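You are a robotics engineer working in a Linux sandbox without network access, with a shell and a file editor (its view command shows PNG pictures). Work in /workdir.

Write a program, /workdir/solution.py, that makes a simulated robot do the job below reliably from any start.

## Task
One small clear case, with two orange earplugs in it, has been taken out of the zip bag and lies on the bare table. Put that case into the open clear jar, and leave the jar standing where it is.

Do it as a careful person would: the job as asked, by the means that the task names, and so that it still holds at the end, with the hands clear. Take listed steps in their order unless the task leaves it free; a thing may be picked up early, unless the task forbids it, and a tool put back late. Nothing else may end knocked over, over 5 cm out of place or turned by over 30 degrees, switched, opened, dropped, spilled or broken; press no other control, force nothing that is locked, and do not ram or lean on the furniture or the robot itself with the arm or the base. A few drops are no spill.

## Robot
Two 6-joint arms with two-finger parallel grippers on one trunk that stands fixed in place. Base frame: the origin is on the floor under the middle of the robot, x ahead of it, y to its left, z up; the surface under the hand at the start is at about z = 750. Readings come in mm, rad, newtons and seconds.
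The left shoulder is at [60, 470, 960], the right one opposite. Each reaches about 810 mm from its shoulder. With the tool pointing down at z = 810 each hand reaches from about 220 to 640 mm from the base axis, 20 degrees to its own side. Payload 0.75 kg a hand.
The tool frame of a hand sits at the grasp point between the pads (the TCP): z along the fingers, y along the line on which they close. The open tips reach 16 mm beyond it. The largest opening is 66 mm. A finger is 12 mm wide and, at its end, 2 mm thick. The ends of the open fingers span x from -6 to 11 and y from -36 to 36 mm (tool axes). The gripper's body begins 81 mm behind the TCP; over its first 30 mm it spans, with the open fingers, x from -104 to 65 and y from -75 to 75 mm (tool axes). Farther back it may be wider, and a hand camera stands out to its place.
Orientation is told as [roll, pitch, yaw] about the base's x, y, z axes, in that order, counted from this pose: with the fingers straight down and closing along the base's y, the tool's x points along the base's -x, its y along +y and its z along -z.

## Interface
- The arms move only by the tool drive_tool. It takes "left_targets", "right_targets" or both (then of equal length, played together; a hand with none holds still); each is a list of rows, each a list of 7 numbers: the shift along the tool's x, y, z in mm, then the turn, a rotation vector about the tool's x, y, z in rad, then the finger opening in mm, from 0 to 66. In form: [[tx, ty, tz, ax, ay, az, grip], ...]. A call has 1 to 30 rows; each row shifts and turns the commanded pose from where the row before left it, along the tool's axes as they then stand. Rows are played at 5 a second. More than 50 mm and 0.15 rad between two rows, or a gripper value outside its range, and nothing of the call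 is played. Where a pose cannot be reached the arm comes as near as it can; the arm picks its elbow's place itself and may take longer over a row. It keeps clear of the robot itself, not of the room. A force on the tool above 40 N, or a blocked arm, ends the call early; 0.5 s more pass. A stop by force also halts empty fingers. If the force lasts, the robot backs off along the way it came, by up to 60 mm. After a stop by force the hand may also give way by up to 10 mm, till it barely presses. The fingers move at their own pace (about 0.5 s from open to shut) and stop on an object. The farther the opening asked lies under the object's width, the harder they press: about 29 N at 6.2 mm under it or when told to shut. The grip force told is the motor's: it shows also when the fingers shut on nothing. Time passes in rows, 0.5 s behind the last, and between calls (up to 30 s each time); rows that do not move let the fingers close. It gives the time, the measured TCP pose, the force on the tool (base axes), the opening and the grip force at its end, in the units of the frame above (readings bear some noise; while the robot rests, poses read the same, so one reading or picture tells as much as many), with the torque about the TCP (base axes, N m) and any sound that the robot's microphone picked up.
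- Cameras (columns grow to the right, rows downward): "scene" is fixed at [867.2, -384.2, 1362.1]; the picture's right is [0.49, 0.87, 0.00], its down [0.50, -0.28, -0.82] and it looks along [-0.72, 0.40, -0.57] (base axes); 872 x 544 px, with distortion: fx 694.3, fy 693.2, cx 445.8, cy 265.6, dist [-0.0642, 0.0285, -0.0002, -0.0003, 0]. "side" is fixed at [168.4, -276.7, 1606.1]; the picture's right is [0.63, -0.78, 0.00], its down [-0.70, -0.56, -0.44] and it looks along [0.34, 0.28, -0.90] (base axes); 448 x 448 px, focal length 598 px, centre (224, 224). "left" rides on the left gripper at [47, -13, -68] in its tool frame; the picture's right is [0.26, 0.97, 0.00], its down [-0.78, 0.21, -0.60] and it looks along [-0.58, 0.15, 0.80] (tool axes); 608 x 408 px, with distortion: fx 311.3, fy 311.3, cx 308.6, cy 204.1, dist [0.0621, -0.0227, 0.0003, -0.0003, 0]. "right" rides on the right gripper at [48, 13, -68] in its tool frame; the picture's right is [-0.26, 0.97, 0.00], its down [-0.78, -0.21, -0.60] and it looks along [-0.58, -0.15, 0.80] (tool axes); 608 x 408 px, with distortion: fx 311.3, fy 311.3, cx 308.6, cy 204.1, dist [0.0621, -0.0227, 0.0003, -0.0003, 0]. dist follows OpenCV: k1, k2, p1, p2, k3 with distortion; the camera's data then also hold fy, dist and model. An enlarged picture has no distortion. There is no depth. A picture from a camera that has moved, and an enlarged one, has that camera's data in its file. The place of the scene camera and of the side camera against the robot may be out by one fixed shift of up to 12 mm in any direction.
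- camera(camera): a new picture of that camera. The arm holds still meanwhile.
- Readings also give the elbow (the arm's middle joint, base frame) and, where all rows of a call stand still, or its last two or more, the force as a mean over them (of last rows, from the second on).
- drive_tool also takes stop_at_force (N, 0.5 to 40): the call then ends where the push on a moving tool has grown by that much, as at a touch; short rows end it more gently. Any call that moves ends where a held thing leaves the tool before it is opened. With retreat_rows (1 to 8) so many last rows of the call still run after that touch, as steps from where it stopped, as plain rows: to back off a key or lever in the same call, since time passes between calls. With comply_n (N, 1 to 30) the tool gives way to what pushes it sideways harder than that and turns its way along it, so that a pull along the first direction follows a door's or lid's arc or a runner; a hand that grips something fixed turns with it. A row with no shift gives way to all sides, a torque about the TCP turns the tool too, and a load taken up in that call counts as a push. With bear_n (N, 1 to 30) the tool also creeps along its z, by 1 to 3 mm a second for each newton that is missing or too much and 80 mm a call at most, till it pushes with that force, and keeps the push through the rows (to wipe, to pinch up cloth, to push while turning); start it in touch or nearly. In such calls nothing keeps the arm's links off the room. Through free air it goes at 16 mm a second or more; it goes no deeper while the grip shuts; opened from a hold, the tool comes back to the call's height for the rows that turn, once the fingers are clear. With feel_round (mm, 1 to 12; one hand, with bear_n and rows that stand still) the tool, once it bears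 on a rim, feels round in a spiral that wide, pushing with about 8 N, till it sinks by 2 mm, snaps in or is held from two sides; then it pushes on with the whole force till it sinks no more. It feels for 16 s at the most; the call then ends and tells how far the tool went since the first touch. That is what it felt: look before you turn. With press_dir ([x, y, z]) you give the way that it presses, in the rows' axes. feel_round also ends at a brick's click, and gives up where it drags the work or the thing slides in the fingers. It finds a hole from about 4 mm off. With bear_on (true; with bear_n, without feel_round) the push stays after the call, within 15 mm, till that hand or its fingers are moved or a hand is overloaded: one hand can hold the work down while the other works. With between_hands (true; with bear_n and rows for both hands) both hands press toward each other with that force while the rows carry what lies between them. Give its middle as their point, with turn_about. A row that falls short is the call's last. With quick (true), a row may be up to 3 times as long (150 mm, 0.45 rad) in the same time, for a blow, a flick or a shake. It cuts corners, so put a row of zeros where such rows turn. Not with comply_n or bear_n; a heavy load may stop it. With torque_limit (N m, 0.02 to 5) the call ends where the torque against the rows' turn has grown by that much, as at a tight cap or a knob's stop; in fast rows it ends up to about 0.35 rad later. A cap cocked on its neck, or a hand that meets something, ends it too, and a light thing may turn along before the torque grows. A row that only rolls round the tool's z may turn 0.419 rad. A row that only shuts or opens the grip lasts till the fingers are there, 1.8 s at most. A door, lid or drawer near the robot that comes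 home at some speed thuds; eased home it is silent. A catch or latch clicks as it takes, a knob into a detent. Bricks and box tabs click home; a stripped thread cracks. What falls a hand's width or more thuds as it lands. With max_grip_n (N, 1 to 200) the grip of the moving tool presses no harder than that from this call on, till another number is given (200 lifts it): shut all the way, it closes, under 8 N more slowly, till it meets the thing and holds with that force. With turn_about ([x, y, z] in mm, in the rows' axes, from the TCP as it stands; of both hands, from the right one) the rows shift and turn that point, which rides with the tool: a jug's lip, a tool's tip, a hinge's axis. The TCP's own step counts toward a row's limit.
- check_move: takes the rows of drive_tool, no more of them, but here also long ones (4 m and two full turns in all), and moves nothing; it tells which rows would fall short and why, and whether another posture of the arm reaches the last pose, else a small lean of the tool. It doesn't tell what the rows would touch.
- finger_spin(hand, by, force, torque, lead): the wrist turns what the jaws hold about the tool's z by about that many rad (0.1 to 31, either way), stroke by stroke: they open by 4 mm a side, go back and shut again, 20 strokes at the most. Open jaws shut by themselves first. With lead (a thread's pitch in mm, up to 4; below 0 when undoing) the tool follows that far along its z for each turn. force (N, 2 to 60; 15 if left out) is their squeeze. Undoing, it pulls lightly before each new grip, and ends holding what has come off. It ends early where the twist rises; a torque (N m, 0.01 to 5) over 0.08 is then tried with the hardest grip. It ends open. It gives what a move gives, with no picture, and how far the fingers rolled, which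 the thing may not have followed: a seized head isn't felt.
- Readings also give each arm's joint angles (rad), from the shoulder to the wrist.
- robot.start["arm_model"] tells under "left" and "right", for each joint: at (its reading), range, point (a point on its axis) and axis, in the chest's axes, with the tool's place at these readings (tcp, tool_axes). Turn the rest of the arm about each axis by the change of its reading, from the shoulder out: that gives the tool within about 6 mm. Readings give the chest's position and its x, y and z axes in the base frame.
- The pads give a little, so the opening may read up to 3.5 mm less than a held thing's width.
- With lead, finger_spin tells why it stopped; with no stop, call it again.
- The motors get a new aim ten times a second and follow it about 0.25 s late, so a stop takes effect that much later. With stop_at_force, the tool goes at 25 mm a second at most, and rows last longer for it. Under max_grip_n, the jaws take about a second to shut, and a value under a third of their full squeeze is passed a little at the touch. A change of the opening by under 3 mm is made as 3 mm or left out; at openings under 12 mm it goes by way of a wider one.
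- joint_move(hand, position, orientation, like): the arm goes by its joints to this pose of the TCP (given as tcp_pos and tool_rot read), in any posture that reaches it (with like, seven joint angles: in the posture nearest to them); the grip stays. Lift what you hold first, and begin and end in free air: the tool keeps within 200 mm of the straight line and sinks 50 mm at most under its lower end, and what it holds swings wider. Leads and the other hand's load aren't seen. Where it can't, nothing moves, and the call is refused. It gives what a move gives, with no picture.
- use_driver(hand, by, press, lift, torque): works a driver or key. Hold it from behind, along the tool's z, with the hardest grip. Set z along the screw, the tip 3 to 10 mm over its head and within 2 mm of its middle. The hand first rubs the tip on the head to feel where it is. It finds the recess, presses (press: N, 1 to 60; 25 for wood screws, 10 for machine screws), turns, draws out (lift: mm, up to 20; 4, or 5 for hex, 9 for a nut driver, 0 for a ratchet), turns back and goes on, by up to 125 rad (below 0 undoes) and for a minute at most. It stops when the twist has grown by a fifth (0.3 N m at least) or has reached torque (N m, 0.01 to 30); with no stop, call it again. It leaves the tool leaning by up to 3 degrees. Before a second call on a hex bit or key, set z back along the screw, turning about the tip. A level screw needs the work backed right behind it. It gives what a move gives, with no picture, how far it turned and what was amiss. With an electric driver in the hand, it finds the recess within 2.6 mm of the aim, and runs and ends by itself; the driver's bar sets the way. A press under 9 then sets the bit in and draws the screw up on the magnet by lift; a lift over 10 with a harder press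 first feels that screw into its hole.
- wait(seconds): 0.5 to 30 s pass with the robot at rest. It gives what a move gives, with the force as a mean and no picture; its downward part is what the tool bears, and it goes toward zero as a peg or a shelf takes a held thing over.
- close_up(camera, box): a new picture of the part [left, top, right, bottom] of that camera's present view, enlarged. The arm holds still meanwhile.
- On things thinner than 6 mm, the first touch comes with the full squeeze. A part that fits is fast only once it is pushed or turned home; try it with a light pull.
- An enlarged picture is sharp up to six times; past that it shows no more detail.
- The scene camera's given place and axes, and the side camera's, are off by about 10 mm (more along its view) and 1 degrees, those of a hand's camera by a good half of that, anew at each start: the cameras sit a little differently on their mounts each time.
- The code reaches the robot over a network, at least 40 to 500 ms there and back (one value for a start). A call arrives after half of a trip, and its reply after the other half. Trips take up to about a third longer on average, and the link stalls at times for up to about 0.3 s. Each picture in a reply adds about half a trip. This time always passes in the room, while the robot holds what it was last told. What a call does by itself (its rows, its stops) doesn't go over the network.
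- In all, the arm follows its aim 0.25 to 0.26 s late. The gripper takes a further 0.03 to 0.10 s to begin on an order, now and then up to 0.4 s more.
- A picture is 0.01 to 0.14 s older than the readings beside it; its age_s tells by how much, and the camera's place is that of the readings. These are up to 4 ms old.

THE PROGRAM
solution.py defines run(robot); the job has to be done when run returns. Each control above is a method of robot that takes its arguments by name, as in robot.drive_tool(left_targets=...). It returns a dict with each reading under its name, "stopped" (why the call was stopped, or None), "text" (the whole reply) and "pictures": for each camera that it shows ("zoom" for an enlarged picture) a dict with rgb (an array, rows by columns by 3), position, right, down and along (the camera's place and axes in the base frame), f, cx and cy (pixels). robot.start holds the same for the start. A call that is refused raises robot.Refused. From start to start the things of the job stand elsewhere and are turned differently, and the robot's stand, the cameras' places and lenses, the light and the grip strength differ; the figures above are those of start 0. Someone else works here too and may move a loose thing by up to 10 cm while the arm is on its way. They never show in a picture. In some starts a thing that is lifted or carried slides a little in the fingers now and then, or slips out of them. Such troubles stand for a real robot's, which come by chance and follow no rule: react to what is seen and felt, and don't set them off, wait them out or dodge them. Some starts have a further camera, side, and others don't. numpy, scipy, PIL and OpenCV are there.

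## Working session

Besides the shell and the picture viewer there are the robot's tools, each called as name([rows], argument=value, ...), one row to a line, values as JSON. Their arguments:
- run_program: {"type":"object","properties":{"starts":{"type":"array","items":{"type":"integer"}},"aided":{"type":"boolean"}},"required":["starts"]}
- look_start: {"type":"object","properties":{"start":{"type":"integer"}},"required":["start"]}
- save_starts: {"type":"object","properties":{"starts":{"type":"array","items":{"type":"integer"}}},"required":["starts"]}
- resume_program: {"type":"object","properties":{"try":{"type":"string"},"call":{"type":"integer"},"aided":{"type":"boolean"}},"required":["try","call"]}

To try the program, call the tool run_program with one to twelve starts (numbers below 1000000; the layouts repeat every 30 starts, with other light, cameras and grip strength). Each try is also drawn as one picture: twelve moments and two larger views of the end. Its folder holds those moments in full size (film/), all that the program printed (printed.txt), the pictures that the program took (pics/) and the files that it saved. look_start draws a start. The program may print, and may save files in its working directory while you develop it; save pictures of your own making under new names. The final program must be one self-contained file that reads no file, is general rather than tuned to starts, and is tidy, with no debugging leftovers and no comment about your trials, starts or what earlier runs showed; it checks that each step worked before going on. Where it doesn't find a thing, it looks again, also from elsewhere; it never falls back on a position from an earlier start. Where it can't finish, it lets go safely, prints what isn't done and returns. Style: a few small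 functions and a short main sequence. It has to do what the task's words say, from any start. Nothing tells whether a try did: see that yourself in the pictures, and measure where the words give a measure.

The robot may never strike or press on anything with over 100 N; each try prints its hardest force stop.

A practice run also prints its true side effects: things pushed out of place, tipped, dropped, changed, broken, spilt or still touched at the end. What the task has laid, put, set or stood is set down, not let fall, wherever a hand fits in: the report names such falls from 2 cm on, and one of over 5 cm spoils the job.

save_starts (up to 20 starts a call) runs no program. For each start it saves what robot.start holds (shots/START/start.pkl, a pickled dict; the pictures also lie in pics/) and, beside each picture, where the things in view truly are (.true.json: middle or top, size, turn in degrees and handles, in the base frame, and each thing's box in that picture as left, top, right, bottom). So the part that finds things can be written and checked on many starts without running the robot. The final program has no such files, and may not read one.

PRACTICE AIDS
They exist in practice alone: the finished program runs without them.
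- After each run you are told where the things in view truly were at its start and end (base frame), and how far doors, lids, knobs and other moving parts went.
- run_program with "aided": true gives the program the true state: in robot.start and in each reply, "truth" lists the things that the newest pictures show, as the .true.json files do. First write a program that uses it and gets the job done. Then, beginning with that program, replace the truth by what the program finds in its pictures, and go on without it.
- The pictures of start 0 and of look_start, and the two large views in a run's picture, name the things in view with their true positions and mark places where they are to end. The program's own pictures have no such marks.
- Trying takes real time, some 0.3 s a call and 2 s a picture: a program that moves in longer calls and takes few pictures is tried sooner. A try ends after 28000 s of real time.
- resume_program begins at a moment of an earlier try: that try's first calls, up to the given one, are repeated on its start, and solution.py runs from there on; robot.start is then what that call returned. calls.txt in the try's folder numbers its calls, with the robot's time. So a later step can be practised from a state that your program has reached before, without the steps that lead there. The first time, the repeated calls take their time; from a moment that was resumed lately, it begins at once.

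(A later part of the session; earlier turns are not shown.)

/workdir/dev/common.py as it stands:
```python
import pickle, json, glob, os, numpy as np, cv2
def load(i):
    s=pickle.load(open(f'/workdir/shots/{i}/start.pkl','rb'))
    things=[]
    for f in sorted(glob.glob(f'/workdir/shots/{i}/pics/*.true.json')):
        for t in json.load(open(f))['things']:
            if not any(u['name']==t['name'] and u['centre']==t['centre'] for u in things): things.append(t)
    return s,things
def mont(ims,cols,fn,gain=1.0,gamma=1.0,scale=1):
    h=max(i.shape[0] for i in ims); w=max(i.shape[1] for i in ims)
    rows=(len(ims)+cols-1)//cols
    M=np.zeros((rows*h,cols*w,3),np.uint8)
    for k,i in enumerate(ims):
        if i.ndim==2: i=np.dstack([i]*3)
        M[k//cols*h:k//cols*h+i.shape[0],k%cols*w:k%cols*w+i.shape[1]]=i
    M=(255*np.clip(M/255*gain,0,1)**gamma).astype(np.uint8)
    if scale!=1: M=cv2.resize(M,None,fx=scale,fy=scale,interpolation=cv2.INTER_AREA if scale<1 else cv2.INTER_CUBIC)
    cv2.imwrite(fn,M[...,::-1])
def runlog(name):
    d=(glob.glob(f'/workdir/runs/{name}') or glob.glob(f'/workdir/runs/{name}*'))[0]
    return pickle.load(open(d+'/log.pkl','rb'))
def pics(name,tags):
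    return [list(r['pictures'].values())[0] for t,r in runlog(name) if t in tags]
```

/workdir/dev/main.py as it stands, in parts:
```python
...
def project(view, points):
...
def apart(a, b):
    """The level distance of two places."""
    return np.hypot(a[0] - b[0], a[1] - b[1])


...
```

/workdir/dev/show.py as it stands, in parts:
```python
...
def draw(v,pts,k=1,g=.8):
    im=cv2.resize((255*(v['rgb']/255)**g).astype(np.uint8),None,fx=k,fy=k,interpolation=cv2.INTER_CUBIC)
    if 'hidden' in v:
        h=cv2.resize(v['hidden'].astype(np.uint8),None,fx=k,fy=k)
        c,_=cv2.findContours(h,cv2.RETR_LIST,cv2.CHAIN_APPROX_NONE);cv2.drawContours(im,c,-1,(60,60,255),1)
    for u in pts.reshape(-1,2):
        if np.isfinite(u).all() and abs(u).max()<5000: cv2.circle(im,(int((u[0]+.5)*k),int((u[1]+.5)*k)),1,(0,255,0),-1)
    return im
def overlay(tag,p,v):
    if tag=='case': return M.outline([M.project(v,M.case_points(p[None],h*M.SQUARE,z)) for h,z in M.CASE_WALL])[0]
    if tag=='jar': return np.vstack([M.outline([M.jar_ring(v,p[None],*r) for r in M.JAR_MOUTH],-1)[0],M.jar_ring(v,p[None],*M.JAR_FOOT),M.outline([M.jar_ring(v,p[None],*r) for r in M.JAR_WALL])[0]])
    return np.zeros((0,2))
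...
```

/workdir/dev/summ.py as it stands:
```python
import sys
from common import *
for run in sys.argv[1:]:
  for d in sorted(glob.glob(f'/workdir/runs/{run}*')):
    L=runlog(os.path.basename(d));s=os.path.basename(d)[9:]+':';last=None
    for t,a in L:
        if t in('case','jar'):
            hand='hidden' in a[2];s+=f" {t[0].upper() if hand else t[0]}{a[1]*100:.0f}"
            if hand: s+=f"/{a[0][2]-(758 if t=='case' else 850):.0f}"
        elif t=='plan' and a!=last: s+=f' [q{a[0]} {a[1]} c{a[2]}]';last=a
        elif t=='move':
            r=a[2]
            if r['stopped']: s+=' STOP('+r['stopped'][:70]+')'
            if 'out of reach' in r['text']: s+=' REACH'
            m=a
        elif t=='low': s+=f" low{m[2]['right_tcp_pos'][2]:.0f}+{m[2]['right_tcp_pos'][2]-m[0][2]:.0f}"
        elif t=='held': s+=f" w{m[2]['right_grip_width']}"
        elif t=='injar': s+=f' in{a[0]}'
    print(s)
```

run_program(starts=[1,2,3,34,6,7,19,29], aided=true)

```text
start 1: the program crashed; ended at 59 s after 30 calls; force stops 0; side effects: none; picture: runs/016_start1/film.png
truly, at the start (base frame, mm): earplug case middle [421.0, -247.0, 755.0], turned -156.0 degrees; knobbed jar middle [505.0, -48.0, 800.0], turned -160.0 degrees; jar lid middle [350.0, 110.0, 772.0], turned 180.0 degrees; case lid middle [421.0, -247.0, 765.0], turned to -0.0 degrees (shut 0.0, open 170.0); earplug middle [415.0, -250.0, 757.0], turned -63.0 degrees; earplug middle [427.0, -244.0, 757.0], turned 117.0 degrees; case lid middle [594.0, -13.0, 784.0], turned to -0.0 degrees (shut 0.0, open 170.0); earplug middle [593.0, -6.0, 775.0], turned -177.0 degrees; earplug middle [595.0, -19.0, 775.0], turned 3.0 degrees; case lid middle [596.0, -50.0, 784.0], turned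 to -0.0 degrees (shut 0.0, open 170.0); earplug case middle [594.0, -13.0, 773.0], turned -90.0 degrees; earplug middle [589.0, -52.0, 775.0], turned -79.0 degrees; case lid middle [594.0, -9.0, 766.0], turned to -0.0 degrees (shut 0.0, open 170.0); earplug middle [586.0, -11.0, 758.0], turned -81.0 degrees; earplug case middle [596.0, -50.0, 773.0], turned -172.0 degrees; earplug middle [602.0, -48.0, 775.0], turned 101.0 degrees
truly, at the end (base frame, mm): earplug case middle [541.0, -125.0, 763.0], turned -111.0 degrees; knobbed jar middle [505.0, -48.0, 800.0], turned -160.0 degrees; case lid middle [596.0, -51.0, 783.0], turned to -0.0 degrees (shut 0.0, open 170.0); earplug middle [544.0, -125.0, 758.0], turned -20.0 degrees; earplug middle [589.0, -53.0, 775.0], turned -80.0 degrees; earplug middle [538.0, -135.0, 758.0], turned 160.0 degrees; case lid middle [542.0, -125.0, 752.0], turned to -0.0 degrees (shut 0.0, open 170.0); earplug middle [602.0, -50.0, 775.0], turned 100.0 degrees; earplug case middle [596.0, -51.0, 773.0], turned -173.0 degrees; case lid middle [594.0, -14.0, 784.0], turned to -0.0 degrees (shut 0.0, open 170.0); case lid middle [596.0, -47.0, 766.0], turned to -0.0 degrees (shut 0.0, open 170.0); earplug middle [595.0, -20.0, 775.0], turned 3.0 degrees; case lid middle [632.0, -51.0, 783.0], turned to -0.0 degrees (shut 0.0, open 170.0); zip bag of cases middle [616.0, -67.0, 765.0]; earplug middle [597.0, -54.0, 757.0], turned 2.0 degrees; earplug middle [626.0, -52.0, 775.0], turned -88.0 degrees
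truly, parts that move: case lid turns from 0 (shut) to 170 (open) degrees: -0 at the start, -0 to -0 on the way, -0 at the end; case lid turns from 0 (shut) to 170 (open) degrees: -0 at the start, -0 to -0 on the way, -0 at the end; case lid turns from 0 (shut) to 170 (open) degrees: -0 at the start, -0 to -0 on the way, -0 at the end; case lid turns from 0 (shut) to 170 (open) degrees: -0 at the start, -0 to -0 on the way, -0 at the end; case lid turns from 0 (shut) to 170 (open) degrees: -0 at the start, -0 to -0 on the way, -0 at the end; case lid turns from 0 (shut) to 170 (open) degrees: -0 at the start, -0 to -0 on the way, -0 at the end; case lid turns from 0 (shut) to 170 (open) degrees: -0 at the start, -0 to -0 on the way, -0 at the end; case lid turns from 0 (shut) to 170 (open) degrees: -0 at the start, -0 to -0 on the way, -0 at the end
mode ('drop', 2, [0, 0, 0])
Traceback (most recent call last):
  File "solution.py", line 691, in run
    _run2(robot)
    ~~~~~^^^^^^^
  File "solution.py", line 655, in run
    try: _run(robot)
         ~~~~^^^^^^^
  File "solution.py", line 631, in run
    done = not arm.holds() or deliver(arm, jar)
                              ~~~~~~~^^^^^^^^^^
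  File "solution.py", line 606, in deliver
    jar = None if jar is None else centre(arm, jar)
                                   ~~~~~~^^^^^^^^^^
  File "solution.py", line 558, in centre
    if jar is None or apart(jar, arm.pos + arm.held().mean(0)) < 5:
                                           ~~~~~~~~^^
  File "solution.py", line 380, in held
    return self.load @ self.rot.T
           ~~~~~~~~~~^~~~~~~~~~~~
ValueError: matmul: Input operand 0 does not have enough dimensions (has 0, gufunc core with signature (n?,k),(k,m?)->(n?,m?) requires 1)

start 2: the program crashed; ended at 51 s after 30 calls; force stops 0; side effects: none; picture: runs/016_start2/film.png
truly, at the start (base frame, mm): earplug case middle [402.0, -210.0, 755.0], turned -133.0 degrees; knobbed jar middle [505.0, -48.0, 800.0], turned -160.0 degrees; jar lid middle [350.0, 110.0, 772.0], turned 180.0 degrees; case lid middle [594.0, -13.0, 784.0], turned to -0.0 degrees (shut 0.0, open 170.0); earplug middle [593.0, -6.0, 775.0], turned -177.0 degrees; earplug middle [595.0, -19.0, 775.0], turned 3.0 degrees; earplug case middle [594.0, -13.0, 773.0], turned -90.0 degrees; case lid middle [596.0, -50.0, 784.0], turned to -0.0 degrees (shut 0.0, open 170.0); earplug middle [589.0, -52.0, 775.0], turned -79.0 degrees; case lid middle [594.0, -9.0, 766.0], turned to -0.0 degrees (shut 0.0, open 170.0); earplug middle [586.0, -11.0, 758.0], turned -81.0 degrees; case lid middle [402.0, -210.0, 765.0], turned to -0.0 degrees (shut 0.0, open 170.0); earplug case middle [596.0, -50.0, 773.0], turned -172.0 degrees; earplug middle [602.0, -48.0, 775.0], turned 101.0 degrees; case lid middle [595.0, -46.0, 766.0], turned to -0.0 degrees (shut 0.0, open 170.0); earplug middle [406.0, -204.0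, 757.0], turned 140.0 degrees
truly, at the end (base frame, mm): earplug case middle [507.0, -154.0, 763.0], turned 48.0 degrees; knobbed jar middle [505.0, -48.0, 800.0], turned -160.0 degrees; earplug middle [511.0, -154.0, 758.0], turned -47.0 degrees; earplug middle [500.0, -161.0, 758.0], turned 139.0 degrees; case lid middle [507.0, -153.0, 752.0], turned to -0.0 degrees (shut 0.0, open 170.0); case lid middle [596.0, -50.0, 784.0], turned to -0.0 degrees (shut 0.0, open 170.0); earplug middle [589.0, -52.0, 775.0], turned -79.0 degrees; earplug case middle [596.0, -50.0, 773.0], turned -172.0 degrees; earplug middle [602.0, -48.0, 775.0], turned 101.0 degrees; case lid middle [594.0, -13.0, 784.0], turned to -0.0 degrees (shut 0.0, open 170.0); case lid middle [595.0, -46.0, 766.0], turned to -0.0 degrees (shut 0.0, open 170.0); earplug middle [595.0, -19.0, 775.0], turned 3.0 degrees; earplug middle [596.0, -53.0, 758.0], turned 3.0 degrees; zip bag of cases middle [616.0, -66.0, 765.0]; earplug case middle [594.0, -13.0, 773.0], turned -90.0 degrees; earplug middle [593.0, -6.0, 775.0], turned -177.0 degrees
truly, parts that move: case lid turns from 0 (shut) to 170 (open) degrees: -0 at the start, -0 to -0 on the way, -0 at the end; case lid turns from 0 (shut) to 170 (open) degrees: -0 at the start, -0 to -0 on the way, -0 at the end; case lid turns from 0 (shut) to 170 (open) degrees: -0 at the start, -0 to -0 on the way, -0 at the end; case lid turns from 0 (shut) to 170 (open) degrees: -0 at the start, -0 to -0 on the way, -0 at the end; case lid turns from 0 (shut) to 170 (open) degrees: -0 at the start, -0 to -0 on the way, -0 at the end; case lid turns from 0 (shut) to 170 (open) degrees: -0 at the start, -0 to -0 on the way, -0 at the end; case lid turns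 from 0 (shut) to 170 (open) degrees: -0 at the start, -0 to -0 on the way, -0 at the end; case lid turns from 0 (shut) to 170 (open) degrees: -0 at the start, -0 to -0 on the way, -0 at the end
mode ('drop', 2, [10, 8, 0])
Traceback (most recent call last):
  File "solution.py", line 691, in run
    _run2(robot)
    ~~~~~^^^^^^^
  File "solution.py", line 655, in run
    try: _run(robot)
         ~~~~^^^^^^^
  File "solution.py", line 631, in run
    done = not arm.holds() or deliver(arm, jar)
                              ~~~~~~~^^^^^^^^^^
  File "solution.py", line 606, in deliver
    jar = None if jar is None else centre(arm, jar)
                                   ~~~~~~^^^^^^^^^^
  File "solution.py", line 558, in centre
    if jar is None or apart(jar, arm.pos + arm.held().mean(0)) < 5:
                                           ~~~~~~~~^^
  File "solution.py", line 380, in held
    return self.load @ self.rot.T
           ~~~~~~~~~~^~~~~~~~~~~~
ValueError: matmul: Input operand 0 does not have enough dimensions (has 0, gufunc core with signature (n?,k),(k,m?)->(n?,m?) requires 1)

start 3: the program ran to its end; ended at 261 s after 104 calls; force stops 0; side effects: none; picture: runs/016_start3/film.png
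truly, at the start (base frame, mm): earplug case middle [459.0, -280.0, 755.0], turned -18.0 degrees; knobbed jar middle [505.0, -98.0, 800.0], turned -160.0 degrees; jar lid middle [350.0, 60.0, 772.0], turned 180.0 degrees; case lid middle [594.0, -63.0, 784.0], turned to -0.0 degrees (shut 0.0, open 170.0); earplug middle [593.0, -56.0, 775.0], turned -177.0 degrees; case lid middle [453.0, 292.0, 769.0], turned to -0.0 degrees (shut 0.0, open 170.0); earplug middle [595.0, -70.0, 775.0], turned 3.0 degrees; earplug case middle [594.0, -63.0, 773.0], turned -90.0 degrees; case lid middle [594.0, -59.0, 766.0], turned to -0.0 degrees (shut 0.0, open 170.0); earplug middle [586.0, -61.0, 758.0], turned -81.0 degrees; case lid middle [596.0, -100.0, 784.0], turned to -0.0 degrees (shut 0.0, open 170.0); spare case middle [453.0, 292.0, 759.0], turned -96.0 degrees; earplug middle [589.0, -102.0, 775.0], turned -80.0 degrees; case lid middle [505.0, 285.0, 769.0], turned to -0.0 degrees (shut 0.0, open 170.0); earplug case middle [594.0, -60.0, 756.0], turned -174.0 degrees; earplug middle [600.0, -58.0, 758.0], turned 99.0 degrees
truly, at the end (base frame, mm): earplug case middle [462.0, -273.0, 767.0], turned -13.0 degrees; knobbed jar middle [505.0, -98.0, 800.0], turned -160.0 degrees; case lid middle [454.0, 372.0, 769.0], turned to -0.0 degrees (shut 0.0, open 170.0); case lid middle [453.0, 292.0, 769.0], turned to -0.0 degrees (shut 0.0, open 170.0); spare case middle [454.0, 372.0, 759.0], turned -83.0 degrees; spare case middle [453.0, 292.0, 759.0], turned -96.0 degrees; earplug middle [464.0, -275.0, 768.0], turned -107.0 degrees; case lid middle [507.0, 368.0, 769.0], turned to -0.0 degrees (shut 0.0, open 170.0); sorting tray middle [480.0, 330.0, 761.0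], turned -88.0 degrees; case lid middle [472.0, -276.0, 767.0], turned to -0.0 degrees (shut 0.0, open 170.0); earplug middle [464.0, -273.0, 757.0], turned 76.0 degrees; spare case middle [507.0, 368.0, 759.0], turned -92.0 degrees; case lid middle [505.0, 285.0, 769.0], turned to -0.0 degrees (shut 0.0, open 170.0); spare case middle [505.0, 285.0, 759.0], turned -87.0 degrees; spare zip bag middle [477.0, 603.0, 751.0]
truly, parts that move: case lid turns from 0 (shut) to 170 (open) degrees: -0 at the start, -0 to -0 on the way, -0 at the end; case lid turns from 0 (shut) to 170 (open) degrees: -0 at the start, -0 to -0 on the way, -0 at the end; case lid turns from 0 (shut) to 170 (open) degrees: -0 at the start, -0 to -0 on the way, -0 at the end; case lid turns from 0 (shut) to 170 (open) degrees: -0 at the start, -0 to -0 on the way, -0 at the end; case lid turns from 0 (shut) to 170 (open) degrees: -0 at the start, -0 to -0 on the way, -0 at the end; case lid turns from 0 (shut) to 170 (open) degrees: -0 at the start, -0 to -0 on the way, -0 at the end; case lid turns from 0 (shut) to 170 (open) degrees: -0 at the start, -0 to -0 on the way, -0 at the end; case lid turns from 0 (shut) to 170 (open) degrees: -0 at the start, -0 to -0 on the way, -0 at the end
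mode ('edge',)
Not done: the case is not in the jar.

start 34: the program crashed; ended at 54 s after 32 calls; force stops 0; side effects: none; picture: runs/016_start34/film.png
truly, at the start (base frame, mm): earplug case middle [450.0, -207.0, 755.0], turned 147.0 degrees; knobbed jar middle [555.0, -48.0, 800.0], turned -160.0 degrees; jar lid middle [400.0, 110.0, 772.0], turned 180.0 degrees; case lid middle [450.0, -207.0, 765.0], turned to -0.0 degrees (shut 0.0, open 170.0); earplug middle [444.0, -204.0, 757.0], turned -120.0 degrees; earplug middle [456.0, -210.0, 757.0], turned 60.0 degrees; case lid middle [503.0, 342.0, 769.0], turned to -0.0 degrees (shut 0.0, open 170.0); case lid middle [644.0, -13.0, 784.0], turned to -0.0 degrees (shut 0.0, open 170.0); spare case middle [503.0, 342.0, 759.0], turned -96.0 degrees; earplug middle [643.0, -6.0, 775.0], turned -177.0 degrees; earplug middle [645.0, -20.0, 775.0], turned 3.0 degrees; earplug case middle [644.0, -13.0, 773.0], turned -90.0 degrees; earplug middle [636.0, -11.0, 758.0], turned -81.0 degrees; case lid middle [644.0, -9.0, 766.0], turned to -0.0 degrees (shut 0.0, open 170.0); case lid middle [646.0, -50.0, 784.0], turned to -0.0 degrees (shut 0.0, open 170.0); earplug middle [639.0, -52.0, 775.0], turned -80.0 degrees
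truly, at the end (base frame, mm): earplug case middle [630.0, -135.0, 769.0], turned 89.0 degrees; knobbed jar middle [555.0, -48.0, 800.0], turned -160.0 degrees; case lid middle [645.0, -51.0, 783.0], turned to -0.0 degrees (shut 0.0, open 170.0); case lid middle [624.0, -127.0, 771.0], turned to -0.0 degrees (shut 0.0, open 170.0); earplug middle [639.0, -53.0, 775.0], turned -80.0 degrees; earplug middle [626.0, -132.0, 770.0], turned 41.0 degrees; earplug case middle [645.0, -51.0, 773.0], turned -173.0 degrees; earplug middle [652.0, -49.0, 775.0], turned 100.0 degrees; case lid middle [644.0, -14.0, 783.0], turned to -0.0 degrees (shut 0.0, open 170.0); earplug middle [626.0, -132.0, 760.0], turned -137.0 degrees; case lid middle [645.0, -47.0, 766.0], turned to -0.0 degrees (shut 0.0, open 170.0); earplug middle [645.0, -20.0, 775.0], turned 3.0 degrees; earplug middle [646.0, -54.0, 757.0], turned 3.0 degrees; case lid middle [682.0, -51.0, 783.0], turned to -0.0 degrees (shut 0.0, open 170.0); earplug case middle [644.0, -14.0, 773.0], turned -90.0 degrees; earplug middle [643.0, -7.0, 775.0], turned -177.0 degrees
truly, parts that move: case lid turns from 0 (shut) to 170 (open) degrees: -0 at the start, -0 to -0 on the way, -0 at the end; case lid turns from 0 (shut) to 170 (open) degrees: -0 at the start, -0 to -0 on the way, -0 at the end; case lid turns from 0 (shut) to 170 (open) degrees: -0 at the start, -0 to -0 on the way, -0 at the end; case lid turns from 0 (shut) to 170 (open) degrees: -0 at the start, -0 to -0 on the way, -0 at the end; case lid turns from 0 (shut) to 170 (open) degrees: -0 at the start, -0 to -0 on the way, -0 at the end; case lid turns from 0 (shut) to 170 (open) degrees: -0 at the start, -0 to -0 on the way, -0 at the end; case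 lid turns from 0 (shut) to 170 (open) degrees: -0 at the start, -0 to -0 on the way, -0 at the end; case lid turns from 0 (shut) to 170 (open) degrees: -0 at the start, -0 to -0 on the way, -0 at the end
mode ('drop', 2, [0, -8, 0])
Traceback (most recent call last):
  File "solution.py", line 691, in run
    _run2(robot)
    ~~~~~^^^^^^^
  File "solution.py", line 655, in run
    try: _run(robot)
         ~~~~^^^^^^^
  File "solution.py", line 631, in run
    done = not arm.holds() or deliver(arm, jar)
                              ~~~~~~~^^^^^^^^^^
  File "solution.py", line 606, in deliver
    jar = None if jar is None else centre(arm, jar)
                                   ~~~~~~^^^^^^^^^^
  File "solution.py", line 558, in centre
    if jar is None or apart(jar, arm.pos + arm.held().mean(0)) < 5:
                                           ~~~~~~~~^^
  File "solution.py", line 380, in held
    return self.load @ self.rot.T
           ~~~~~~~~~~^~~~~~~~~~~~
ValueError: matmul: Input operand 0 does not have enough dimensions (has 0, gufunc core with signature (n?,k),(k,m?)->(n?,m?) requires 1)

start 6: the program crashed; ended at 28 s after 9 calls; force stops 0; side effects: none; picture: runs/016_start6/film.png
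truly, at the start (base frame, mm): earplug case middle [385.0, -249.0, 755.0], turned 34.0 degrees; knobbed jar middle [505.0, -48.0, 800.0], turned -160.0 degrees; case lid middle [385.0, -249.0, 765.0], turned to -0.0 degrees (shut 0.0, open 170.0); earplug middle [380.0, -253.0, 757.0], turned -53.0 degrees; earplug middle [390.0, -245.0, 757.0], turned 127.0 degrees; jar lid middle [350.0, 110.0, 772.0], turned 180.0 degrees; case lid middle [594.0, -13.0, 784.0], turned to -0.0 degrees (shut 0.0, open 170.0); case lid middle [596.0, -50.0, 784.0], turned to -0.0 degrees (shut 0.0, open 170.0); earplug middle [593.0, -6.0, 775.0], turned -177.0 degrees; earplug middle [589.0, -52.0, 775.0], turned -79.0 degrees; earplug middle [595.0, -19.0, 775.0], turned 3.0 degrees; earplug case middle [594.0, -13.0, 773.0], turned -90.0 degrees; earplug middle [586.0, -11.0, 758.0], turned -81.0 degrees; case lid middle [594.0, -9.0, 766.0], turned to -0.0 degrees (shut 0.0, open 170.0); earplug case middle [596.0, -50.0, 773.0], turned -172.0 degrees; earplug middle [602.0, -48.0, 775.0], turned 101.0 degrees
truly, at the end (base frame, mm): earplug case middle [385.0, -249.0, 755.0], turned 34.0 degrees; knobbed jar middle [505.0, -48.0, 800.0], turned -160.0 degrees; case lid middle [385.0, -249.0, 765.0], turned to -0.0 degrees (shut 0.0, open 170.0); earplug middle [380.0, -253.0, 757.0], turned -53.0 degrees; earplug middle [390.0, -245.0, 757.0], turned 127.0 degrees; case lid middle [453.0, 342.0, 769.0], turned to -0.0 degrees (shut 0.0, open 170.0); case lid middle [454.0, 422.0, 769.0], turned to -0.0 degrees (shut 0.0, open 170.0); spare case middle [453.0, 342.0, 759.0], turned -96.0 degrees; spare case middle [454.0, 422.0, 759.0], turned -83.0 degrees; sorting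 tray middle [480.0, 380.0, 761.0], turned -88.0 degrees; jar lid middle [350.0, 110.0, 772.0], turned 180.0 degrees; earplug middle [589.0, -52.0, 775.0], turned -79.0 degrees; case lid middle [596.0, -50.0, 784.0], turned to -0.0 degrees (shut 0.0, open 170.0); earplug case middle [596.0, -50.0, 773.0], turned -172.0 degrees; earplug middle [596.0, -53.0, 758.0], turned 3.0 degrees; earplug middle [602.0, -48.0, 775.0], turned 101.0 degrees
truly, parts that move: case lid turns from 0 (shut) to 170 (open) degrees: -0 at the start, -0 to -0 on the way, -0 at the end; case lid turns from 0 (shut) to 170 (open) degrees: -0 at the start, -0 to -0 on the way, -0 at the end; case lid turns from 0 (shut) to 170 (open) degrees: -0 at the start, -0 to -0 on the way, -0 at the end; case lid turns from 0 (shut) to 170 (open) degrees: -0 at the start, -0 to -0 on the way, -0 at the end; case lid turns from 0 (shut) to 170 (open) degrees: -0 at the start, -0 to -0 on the way, -0 at the end; case lid turns from 0 (shut) to 170 (open) degrees: -0 at the start, -0 to -0 on the way, -0 at the end; case lid turns from 0 (shut) to 170 (open) degrees: -0 at the start, -0 to -0 on the way, -0 at the end; case lid turns from 0 (shut) to 170 (open) degrees: -0 at the start, -0 to -0 on the way, -0 at the end
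mode ('edge',)
Traceback (most recent call last):
  File "solution.py", line 691, in run
    _run2(robot)
    ~~~~~^^^^^^^
  File "solution.py", line 655, in run
    try: _run(robot)
         ~~~~^^^^^^^
  File "solution.py", line 630, in run
    if jar is not None and (arm.holds() or fetch(arm, jar)):
                                           ~~~~~^^^^^^^^^^
  File "solution.py", line 595, in fetch
    if grasp is not None and pick(arm, *grasp):
                             ~~~~^^^^^^^^^^^^^
  File "solution.py", line 679, in pick
    _pick(arm, case, rot)
    ~~~~~^^^^^^^^^^^^^^^^
  File "solution.py", line 516, in pick
    if not arm.settle(grasp_point(case, rot) - back * rot[:, 2], rot):
                      ~~~~~~~~~~~^^^^^^^^^^^
  File "solution.py", line 415, in grasp_point
    return case[:3] + (TABLE + 4 + 5 * abs(rot[2, 0]) - CASE_Z) * UP - rot @ TIPS
           ~~~~^^^^
TypeError: 'NoneType' object is not subscriptable

start 7: the program crashed; ended at 59 s after 29 calls; force stops 0; side effects: none; picture: runs/016_start7/film.png
truly, at the start (base frame, mm): earplug case middle [426.0, -251.0, 755.0], turned 68.0 degrees; knobbed jar middle [505.0, -48.0, 800.0], turned -160.0 degrees; jar lid middle [350.0, 110.0, 772.0], turned 180.0 degrees; case lid middle [426.0, -251.0, 765.0], turned to -0.0 degrees (shut 0.0, open 170.0); earplug middle [424.0, -258.0, 757.0], turned -19.0 degrees; earplug middle [428.0, -245.0, 757.0], turned 161.0 degrees; case lid middle [594.0, -13.0, 784.0], turned to -0.0 degrees (shut 0.0, open 170.0); case lid middle [596.0, -50.0, 784.0], turned to -0.0 degrees (shut 0.0, open 170.0); earplug middle [589.0, -52.0, 775.0], turned -80.0 degrees; earplug middle [593.0, -6.0, 775.0], turned -177.0 degrees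; earplug middle [595.0, -20.0, 775.0], turned 3.0 degrees; earplug case middle [594.0, -13.0, 773.0], turned -90.0 degrees; earplug middle [586.0, -11.0, 758.0], turned -81.0 degrees; case lid middle [594.0, -9.0, 766.0], turned to -0.0 degrees (shut 0.0, open 170.0); earplug case middle [596.0, -50.0, 773.0], turned -172.0 degrees; earplug middle [602.0, -49.0, 775.0], turned 101.0 degrees
truly, at the end (base frame, mm): earplug case middle [553.0, -128.0, 764.0], turned -66.0 degrees; knobbed jar middle [505.0, -48.0, 800.0], turned -160.0 degrees; case lid middle [596.0, -50.0, 783.0], turned to -0.0 degrees (shut 0.0, open 170.0); earplug middle [589.0, -52.0, 775.0], turned -80.0 degrees; earplug middle [552.0, -128.0, 759.0], turned 25.0 degrees; earplug middle [555.0, -138.0, 759.0], turned -155.0 degrees; earplug case middle [596.0, -51.0, 773.0], turned -173.0 degrees; earplug middle [602.0, -49.0, 775.0], turned 100.0 degrees; case lid middle [554.0, -128.0, 754.0], turned to -0.0 degrees (shut 0.0, open 170.0); case lid middle [594.0, -13.0, 783.0], turned to -0.0 degrees (shut 0.0, open 170.0); earplug middle [595.0, -20.0, 775.0], turned 3.0 degrees; case lid middle [596.0, -47.0, 766.0], turned to -0.0 degrees (shut 0.0, open 170.0); earplug case middle [594.0, -13.0, 773.0], turned -90.0 degrees; earplug middle [593.0, -6.0, 775.0], turned -177.0 degrees; earplug middle [596.0, -53.0, 758.0], turned 2.0 degrees; case lid middle [632.0, -50.0, 784.0], turned to -0.0 degrees (shut 0.0, open 170.0)
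truly, parts that move: case lid turns from 0 (shut) to 170 (open) degrees: -0 at the start, -0 to -0 on the way, -0 at the end; case lid turns from 0 (shut) to 170 (open) degrees: -0 at the start, -0 to -0 on the way, -0 at the end; case lid turns from 0 (shut) to 170 (open) degrees: -0 at the start, -0 to -0 on the way, -0 at the end; case lid turns from 0 (shut) to 170 (open) degrees: -0 at the start, -0 to -0 on the way, -0 at the end; case lid turns from 0 (shut) to 170 (open) degrees: -0 at the start, -0 to -0 on the way, -0 at the end; case lid turns from 0 (shut) to 170 (open) degrees: -0 at the start, -0 to -0 on the way, -0 at the end; case lid turns from 0 (shut) to 170 (open) degrees: -0 at the start, -0 to -0 on the way, -0 at the end; case lid turns from 0 (shut) to 170 (open) degrees: -0 at the start, -0 to -0 on the way, -0 at the end
mode ('drop', 2, [25, -5, 0])
Traceback (most recent call last):
  File "solution.py", line 691, in run
    _run2(robot)
    ~~~~~^^^^^^^
  File "solution.py", line 655, in run
    try: _run(robot)
         ~~~~^^^^^^^
  File "solution.py", line 631, in run
    done = not arm.holds() or deliver(arm, jar)
                              ~~~~~~~^^^^^^^^^^
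  File "solution.py", line 606, in deliver
    jar = None if jar is None else centre(arm, jar)
                                   ~~~~~~^^^^^^^^^^
  File "solution.py", line 558, in centre
    if jar is None or apart(jar, arm.pos + arm.held().mean(0)) < 5:
                                           ~~~~~~~~^^
  File "solution.py", line 380, in held
    return self.load @ self.rot.T
           ~~~~~~~~~~^~~~~~~~~~~~
ValueError: matmul: Input operand 0 does not have enough dimensions (has 0, gufunc core with signature (n?,k),(k,m?)->(n?,m?) requires 1)

start 19: the program crashed; ended at 63 s after 29 calls; force stops 0; side effects: none; picture: runs/016_start19/film.png
truly, at the start (base frame, mm): earplug case middle [530.0, -188.0, 755.0], turned -14.0 degrees; knobbed jar middle [605.0, -48.0, 800.0], turned -160.0 degrees; jar lid middle [450.0, 110.0, 772.0], turned 180.0 degrees; case lid middle [530.0, -188.0, 765.0], turned to -0.0 degrees (shut 0.0, open 170.0); earplug middle [523.0, -187.0, 757.0], turned -101.0 degrees; earplug middle [537.0, -189.0, 757.0], turned 79.0 degrees
truly, at the end (base frame, mm): earplug case middle [904.0, -203.0, 755.0], turned 144.0 degrees; knobbed jar middle [605.0, -48.0, 800.0], turned -160.0 degrees; case lid middle [696.0, -50.0, 784.0], turned to -0.0 degrees (shut 0.0, open 170.0); earplug middle [689.0, -52.0, 775.0], turned -80.0 degrees; earplug case middle [696.0, -51.0, 773.0], turned -173.0 degrees; earplug middle [702.0, -49.0, 775.0], turned 100.0 degrees; case lid middle [696.0, -46.0, 766.0], turned to -0.0 degrees (shut 0.0, open 170.0); case lid middle [694.0, -13.0, 784.0], turned to -0.0 degrees (shut 0.0, open 170.0); earplug middle [695.0, -20.0, 775.0], turned 4.0 degrees; earplug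 middle [696.0, -53.0, 758.0], turned 3.0 degrees; zip bag of cases middle [716.0, -66.0, 765.0]; case lid middle [732.0, -50.0, 784.0], turned to -0.0 degrees (shut 0.0, open 170.0); earplug middle [725.0, -51.0, 775.0], turned -88.0 degrees; earplug case middle [694.0, -13.0, 773.0], turned -90.0 degrees; earplug middle [695.0, -40.0, 758.0], turned -177.0 degrees; earplug case middle [696.0, -46.0, 755.0], turned -90.0 degrees
truly, parts that move: case lid turns from 0 (shut) to 170 (open) degrees: -0 at the start, -0 to -0 on the way, -0 at the end; case lid turns from 0 (shut) to 170 (open) degrees: -0 at the start, -0 to -0 on the way, -0 at the end; case lid turns from 0 (shut) to 170 (open) degrees: -0 at the start, -0 to -0 on the way, -0 at the end; case lid turns from 0 (shut) to 170 (open) degrees: -0 at the start, -0 to -0 on the way, -0 at the end; case lid turns from 0 (shut) to 170 (open) degrees: -0 at the start, -0 to -0 on the way, -0 at the end; case lid turns from 0 (shut) to 170 (open) degrees: -0 at the start, -0 to -0 on the way, -0 at the end; case lid turns from 0 (shut) to 170 (open) degrees: -0 at the start, -0 to -0 on the way, -0 at the end; case lid turns from 0 (shut) to 170 (open) degrees: -0 at the start, -0 to -0 on the way, -0 at the end
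mode ('drop', 2, [0, -5, 0])
Traceback (most recent call last):
  File "solution.py", line 691, in run
    _run2(robot)
    ~~~~~^^^^^^^
  File "solution.py", line 655, in run
    try: _run(robot)
         ~~~~^^^^^^^
  File "solution.py", line 631, in run
    done = not arm.holds() or deliver(arm, jar)
                              ~~~~~~~^^^^^^^^^^
  File "solution.py", line 606, in deliver
    jar = None if jar is None else centre(arm, jar)
                                   ~~~~~~^^^^^^^^^^
  File "solution.py", line 558, in centre
    if jar is None or apart(jar, arm.pos + arm.held().mean(0)) < 5:
                                           ~~~~~~~~^^
  File "solution.py", line 380, in held
    return self.load @ self.rot.T
           ~~~~~~~~~~^~~~~~~~~~~~
ValueError: matmul: Input operand 0 does not have enough dimensions (has 0, gufunc core with signature (n?,k),(k,m?)->(n?,m?) requires 1)

start 29: the program crashed; ended at 47 s after 24 calls; force stops 0; side effects: none; picture: runs/016_start29/film.png
truly, at the start (base frame, mm): earplug case middle [537.0, -151.0, 755.0], turned 124.0 degrees; knobbed jar middle [605.0, -48.0, 800.0], turned -160.0 degrees; jar lid middle [450.0, 110.0, 772.0], turned 180.0 degrees; case lid middle [537.0, -151.0, 765.0], turned to -0.0 degrees (shut 0.0, open 170.0); earplug middle [532.0, -146.0, 757.0], turned -143.0 degrees; earplug middle [541.0, -156.0, 757.0], turned 37.0 degrees
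truly, at the end (base frame, mm): earplug case middle [651.0, -140.0, 757.0], turned 58.0 degrees; knobbed jar middle [605.0, -48.0, 800.0], turned -160.0 degrees; case lid middle [651.0, -140.0, 767.0], turned to -0.0 degrees (shut 0.0, open 170.0); earplug middle [648.0, -148.0, 758.0], turned -30.0 degrees; earplug middle [652.0, -138.0, 759.0], turned 150.0 degrees; case lid middle [696.0, -51.0, 783.0], turned to -0.0 degrees (shut 0.0, open 170.0); earplug middle [689.0, -52.0, 775.0], turned -80.0 degrees; earplug middle [702.0, -49.0, 775.0], turned 100.0 degrees; earplug case middle [696.0, -51.0, 773.0], turned -173.0 degrees; case lid middle [734.0, -84.0, 766.0], turned to -0.0 degrees (shut 0.0, open 170.0); zip bag of cases middle [716.0, -67.0, 764.0]; earplug middle [727.0, -86.0, 758.0], turned -83.0 degrees; case lid middle [732.0, -51.0, 784.0], turned to -0.0 degrees (shut 0.0, open 170.0); case lid middle [696.0, -47.0, 766.0], turned to -0.0 degrees (shut 0.0, open 170.0); earplug middle [725.0, -52.0, 775.0], turned -88.0 degrees; earplug middle [696.0, -54.0, 758.0], turned 2.0 degrees
truly, parts that move: case lid turns from 0 (shut) to 170 (open) degrees: -0 at the start, -0 to -0 on the way, -0 at the end; case lid turns from 0 (shut) to 170 (open) degrees: -0 at the start, -0 to -0 on the way, -0 at the end; case lid turns from 0 (shut) to 170 (open) degrees: -0 at the start, -0 to -0 on the way, -0 at the end; case lid turns from 0 (shut) to 170 (open) degrees: -0 at the start, -0 to -0 on the way, -0 at the end; case lid turns from 0 (shut) to 170 (open) degrees: -0 at the start, -0 to -0 on the way, -0 at the end; case lid turns from 0 (shut) to 170 (open) degrees: -0 at the start, -0 to -0 on the way, -0 at the end; case lid turns from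 0 (shut) to 170 (open) degrees: -0 at the start, -0 to -0 on the way, -0 at the end; case lid turns from 0 (shut) to 170 (open) degrees: -0 at the start, -0 to -0 on the way, -0 at the end
mode ('drop', 1, [0, 0, 0])
Traceback (most recent call last):
  File "solution.py", line 691, in run
    _run2(robot)
    ~~~~~^^^^^^^
  File "solution.py", line 655, in run
    try: _run(robot)
         ~~~~^^^^^^^
  File "solution.py", line 631, in run
    done = not arm.holds() or deliver(arm, jar)
                              ~~~~~~~^^^^^^^^^^
  File "solution.py", line 606, in deliver
    jar = None if jar is None else centre(arm, jar)
                                   ~~~~~~^^^^^^^^^^
  File "solution.py", line 552, in centre
    height = max(jar[2], RIM_Z) + 12 - arm.held()[:, 2].min()
                                       ~~~~~~~~^^
  File "solution.py", line 380, in held
    return self.load @ self.rot.T
           ~~~~~~~~~~^~~~~~~~~~~~
ValueError: matmul: Input operand 0 does not have enough dimensions (has 0, gufunc core with signature (n?,k),(k,m?)->(n?,m?) requires 1)
```

```bash
cd /workdir/dev && python summ.py 016_start3 | tail -2 | cut -c1-900; python - <<'E'
from common import *
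import show as S, main as M
L=pickle.load(open('/workdir/runs/016_start3/log.pkl','rb'));k=[i for i,(t,a) in enumerate(L) if t=='DROPPED'][0]
ims=[];P=np.array([464,-274,767.])
for t,a in L[k:]:
    if t=='case':
        v=a[2];u=M.project(v,P);h,w=v['rgb'].shape[:2]
        if 0<u[0]<w and 0<u[1]<h:
            r=60 if 'hidden' in v else 30
            im=S.draw(v,S.overlay('case',a[0],v),4 if r==30 else 2);s=4 if r==30 else 2
            c=cv2.getRectSubPix(im,(240,240),(float(u[0]*s),float(u[1]*s)));cv2.putText(c,f'{a[1]:.2f} d{M.apart(a[0],P):.0f}',(3,232),0,.55,(255,255,255),1);ims.append(c)
mont(ims[:12],6,'m.png')
E
```

```text
3: j55 c81 [q2s0.0 0 c-5] C79/5 j56 c80 C53/4 C54/3 C63/3 low772+5 w36.3 REACH c13 C13/4 C4/2 C6/3 C5/3 C11/5 C11/3 j55 c40 [q0s0.0 0 c-4] C30/6 c13 C13/4 C6/3 C7/3 C5/3 C12/3 C11/2 j55 c41 C31/7 c12 C13/2 C4/1 C7/3 C5/3 C12/4 C11/4 j55 c41 [q2s0.0 0 c-5] C28/5 c12 C13/2 C5/3 C6/3 C5/3 C11/3 C11/2
34: j61 c87 [q2s0.0 0 c-5] C83/6 j61 c59 [q2s0.2 0 c7] C85/2 C85/1 C85/2 low772+8 w34.5 J63/12 J63/7
```

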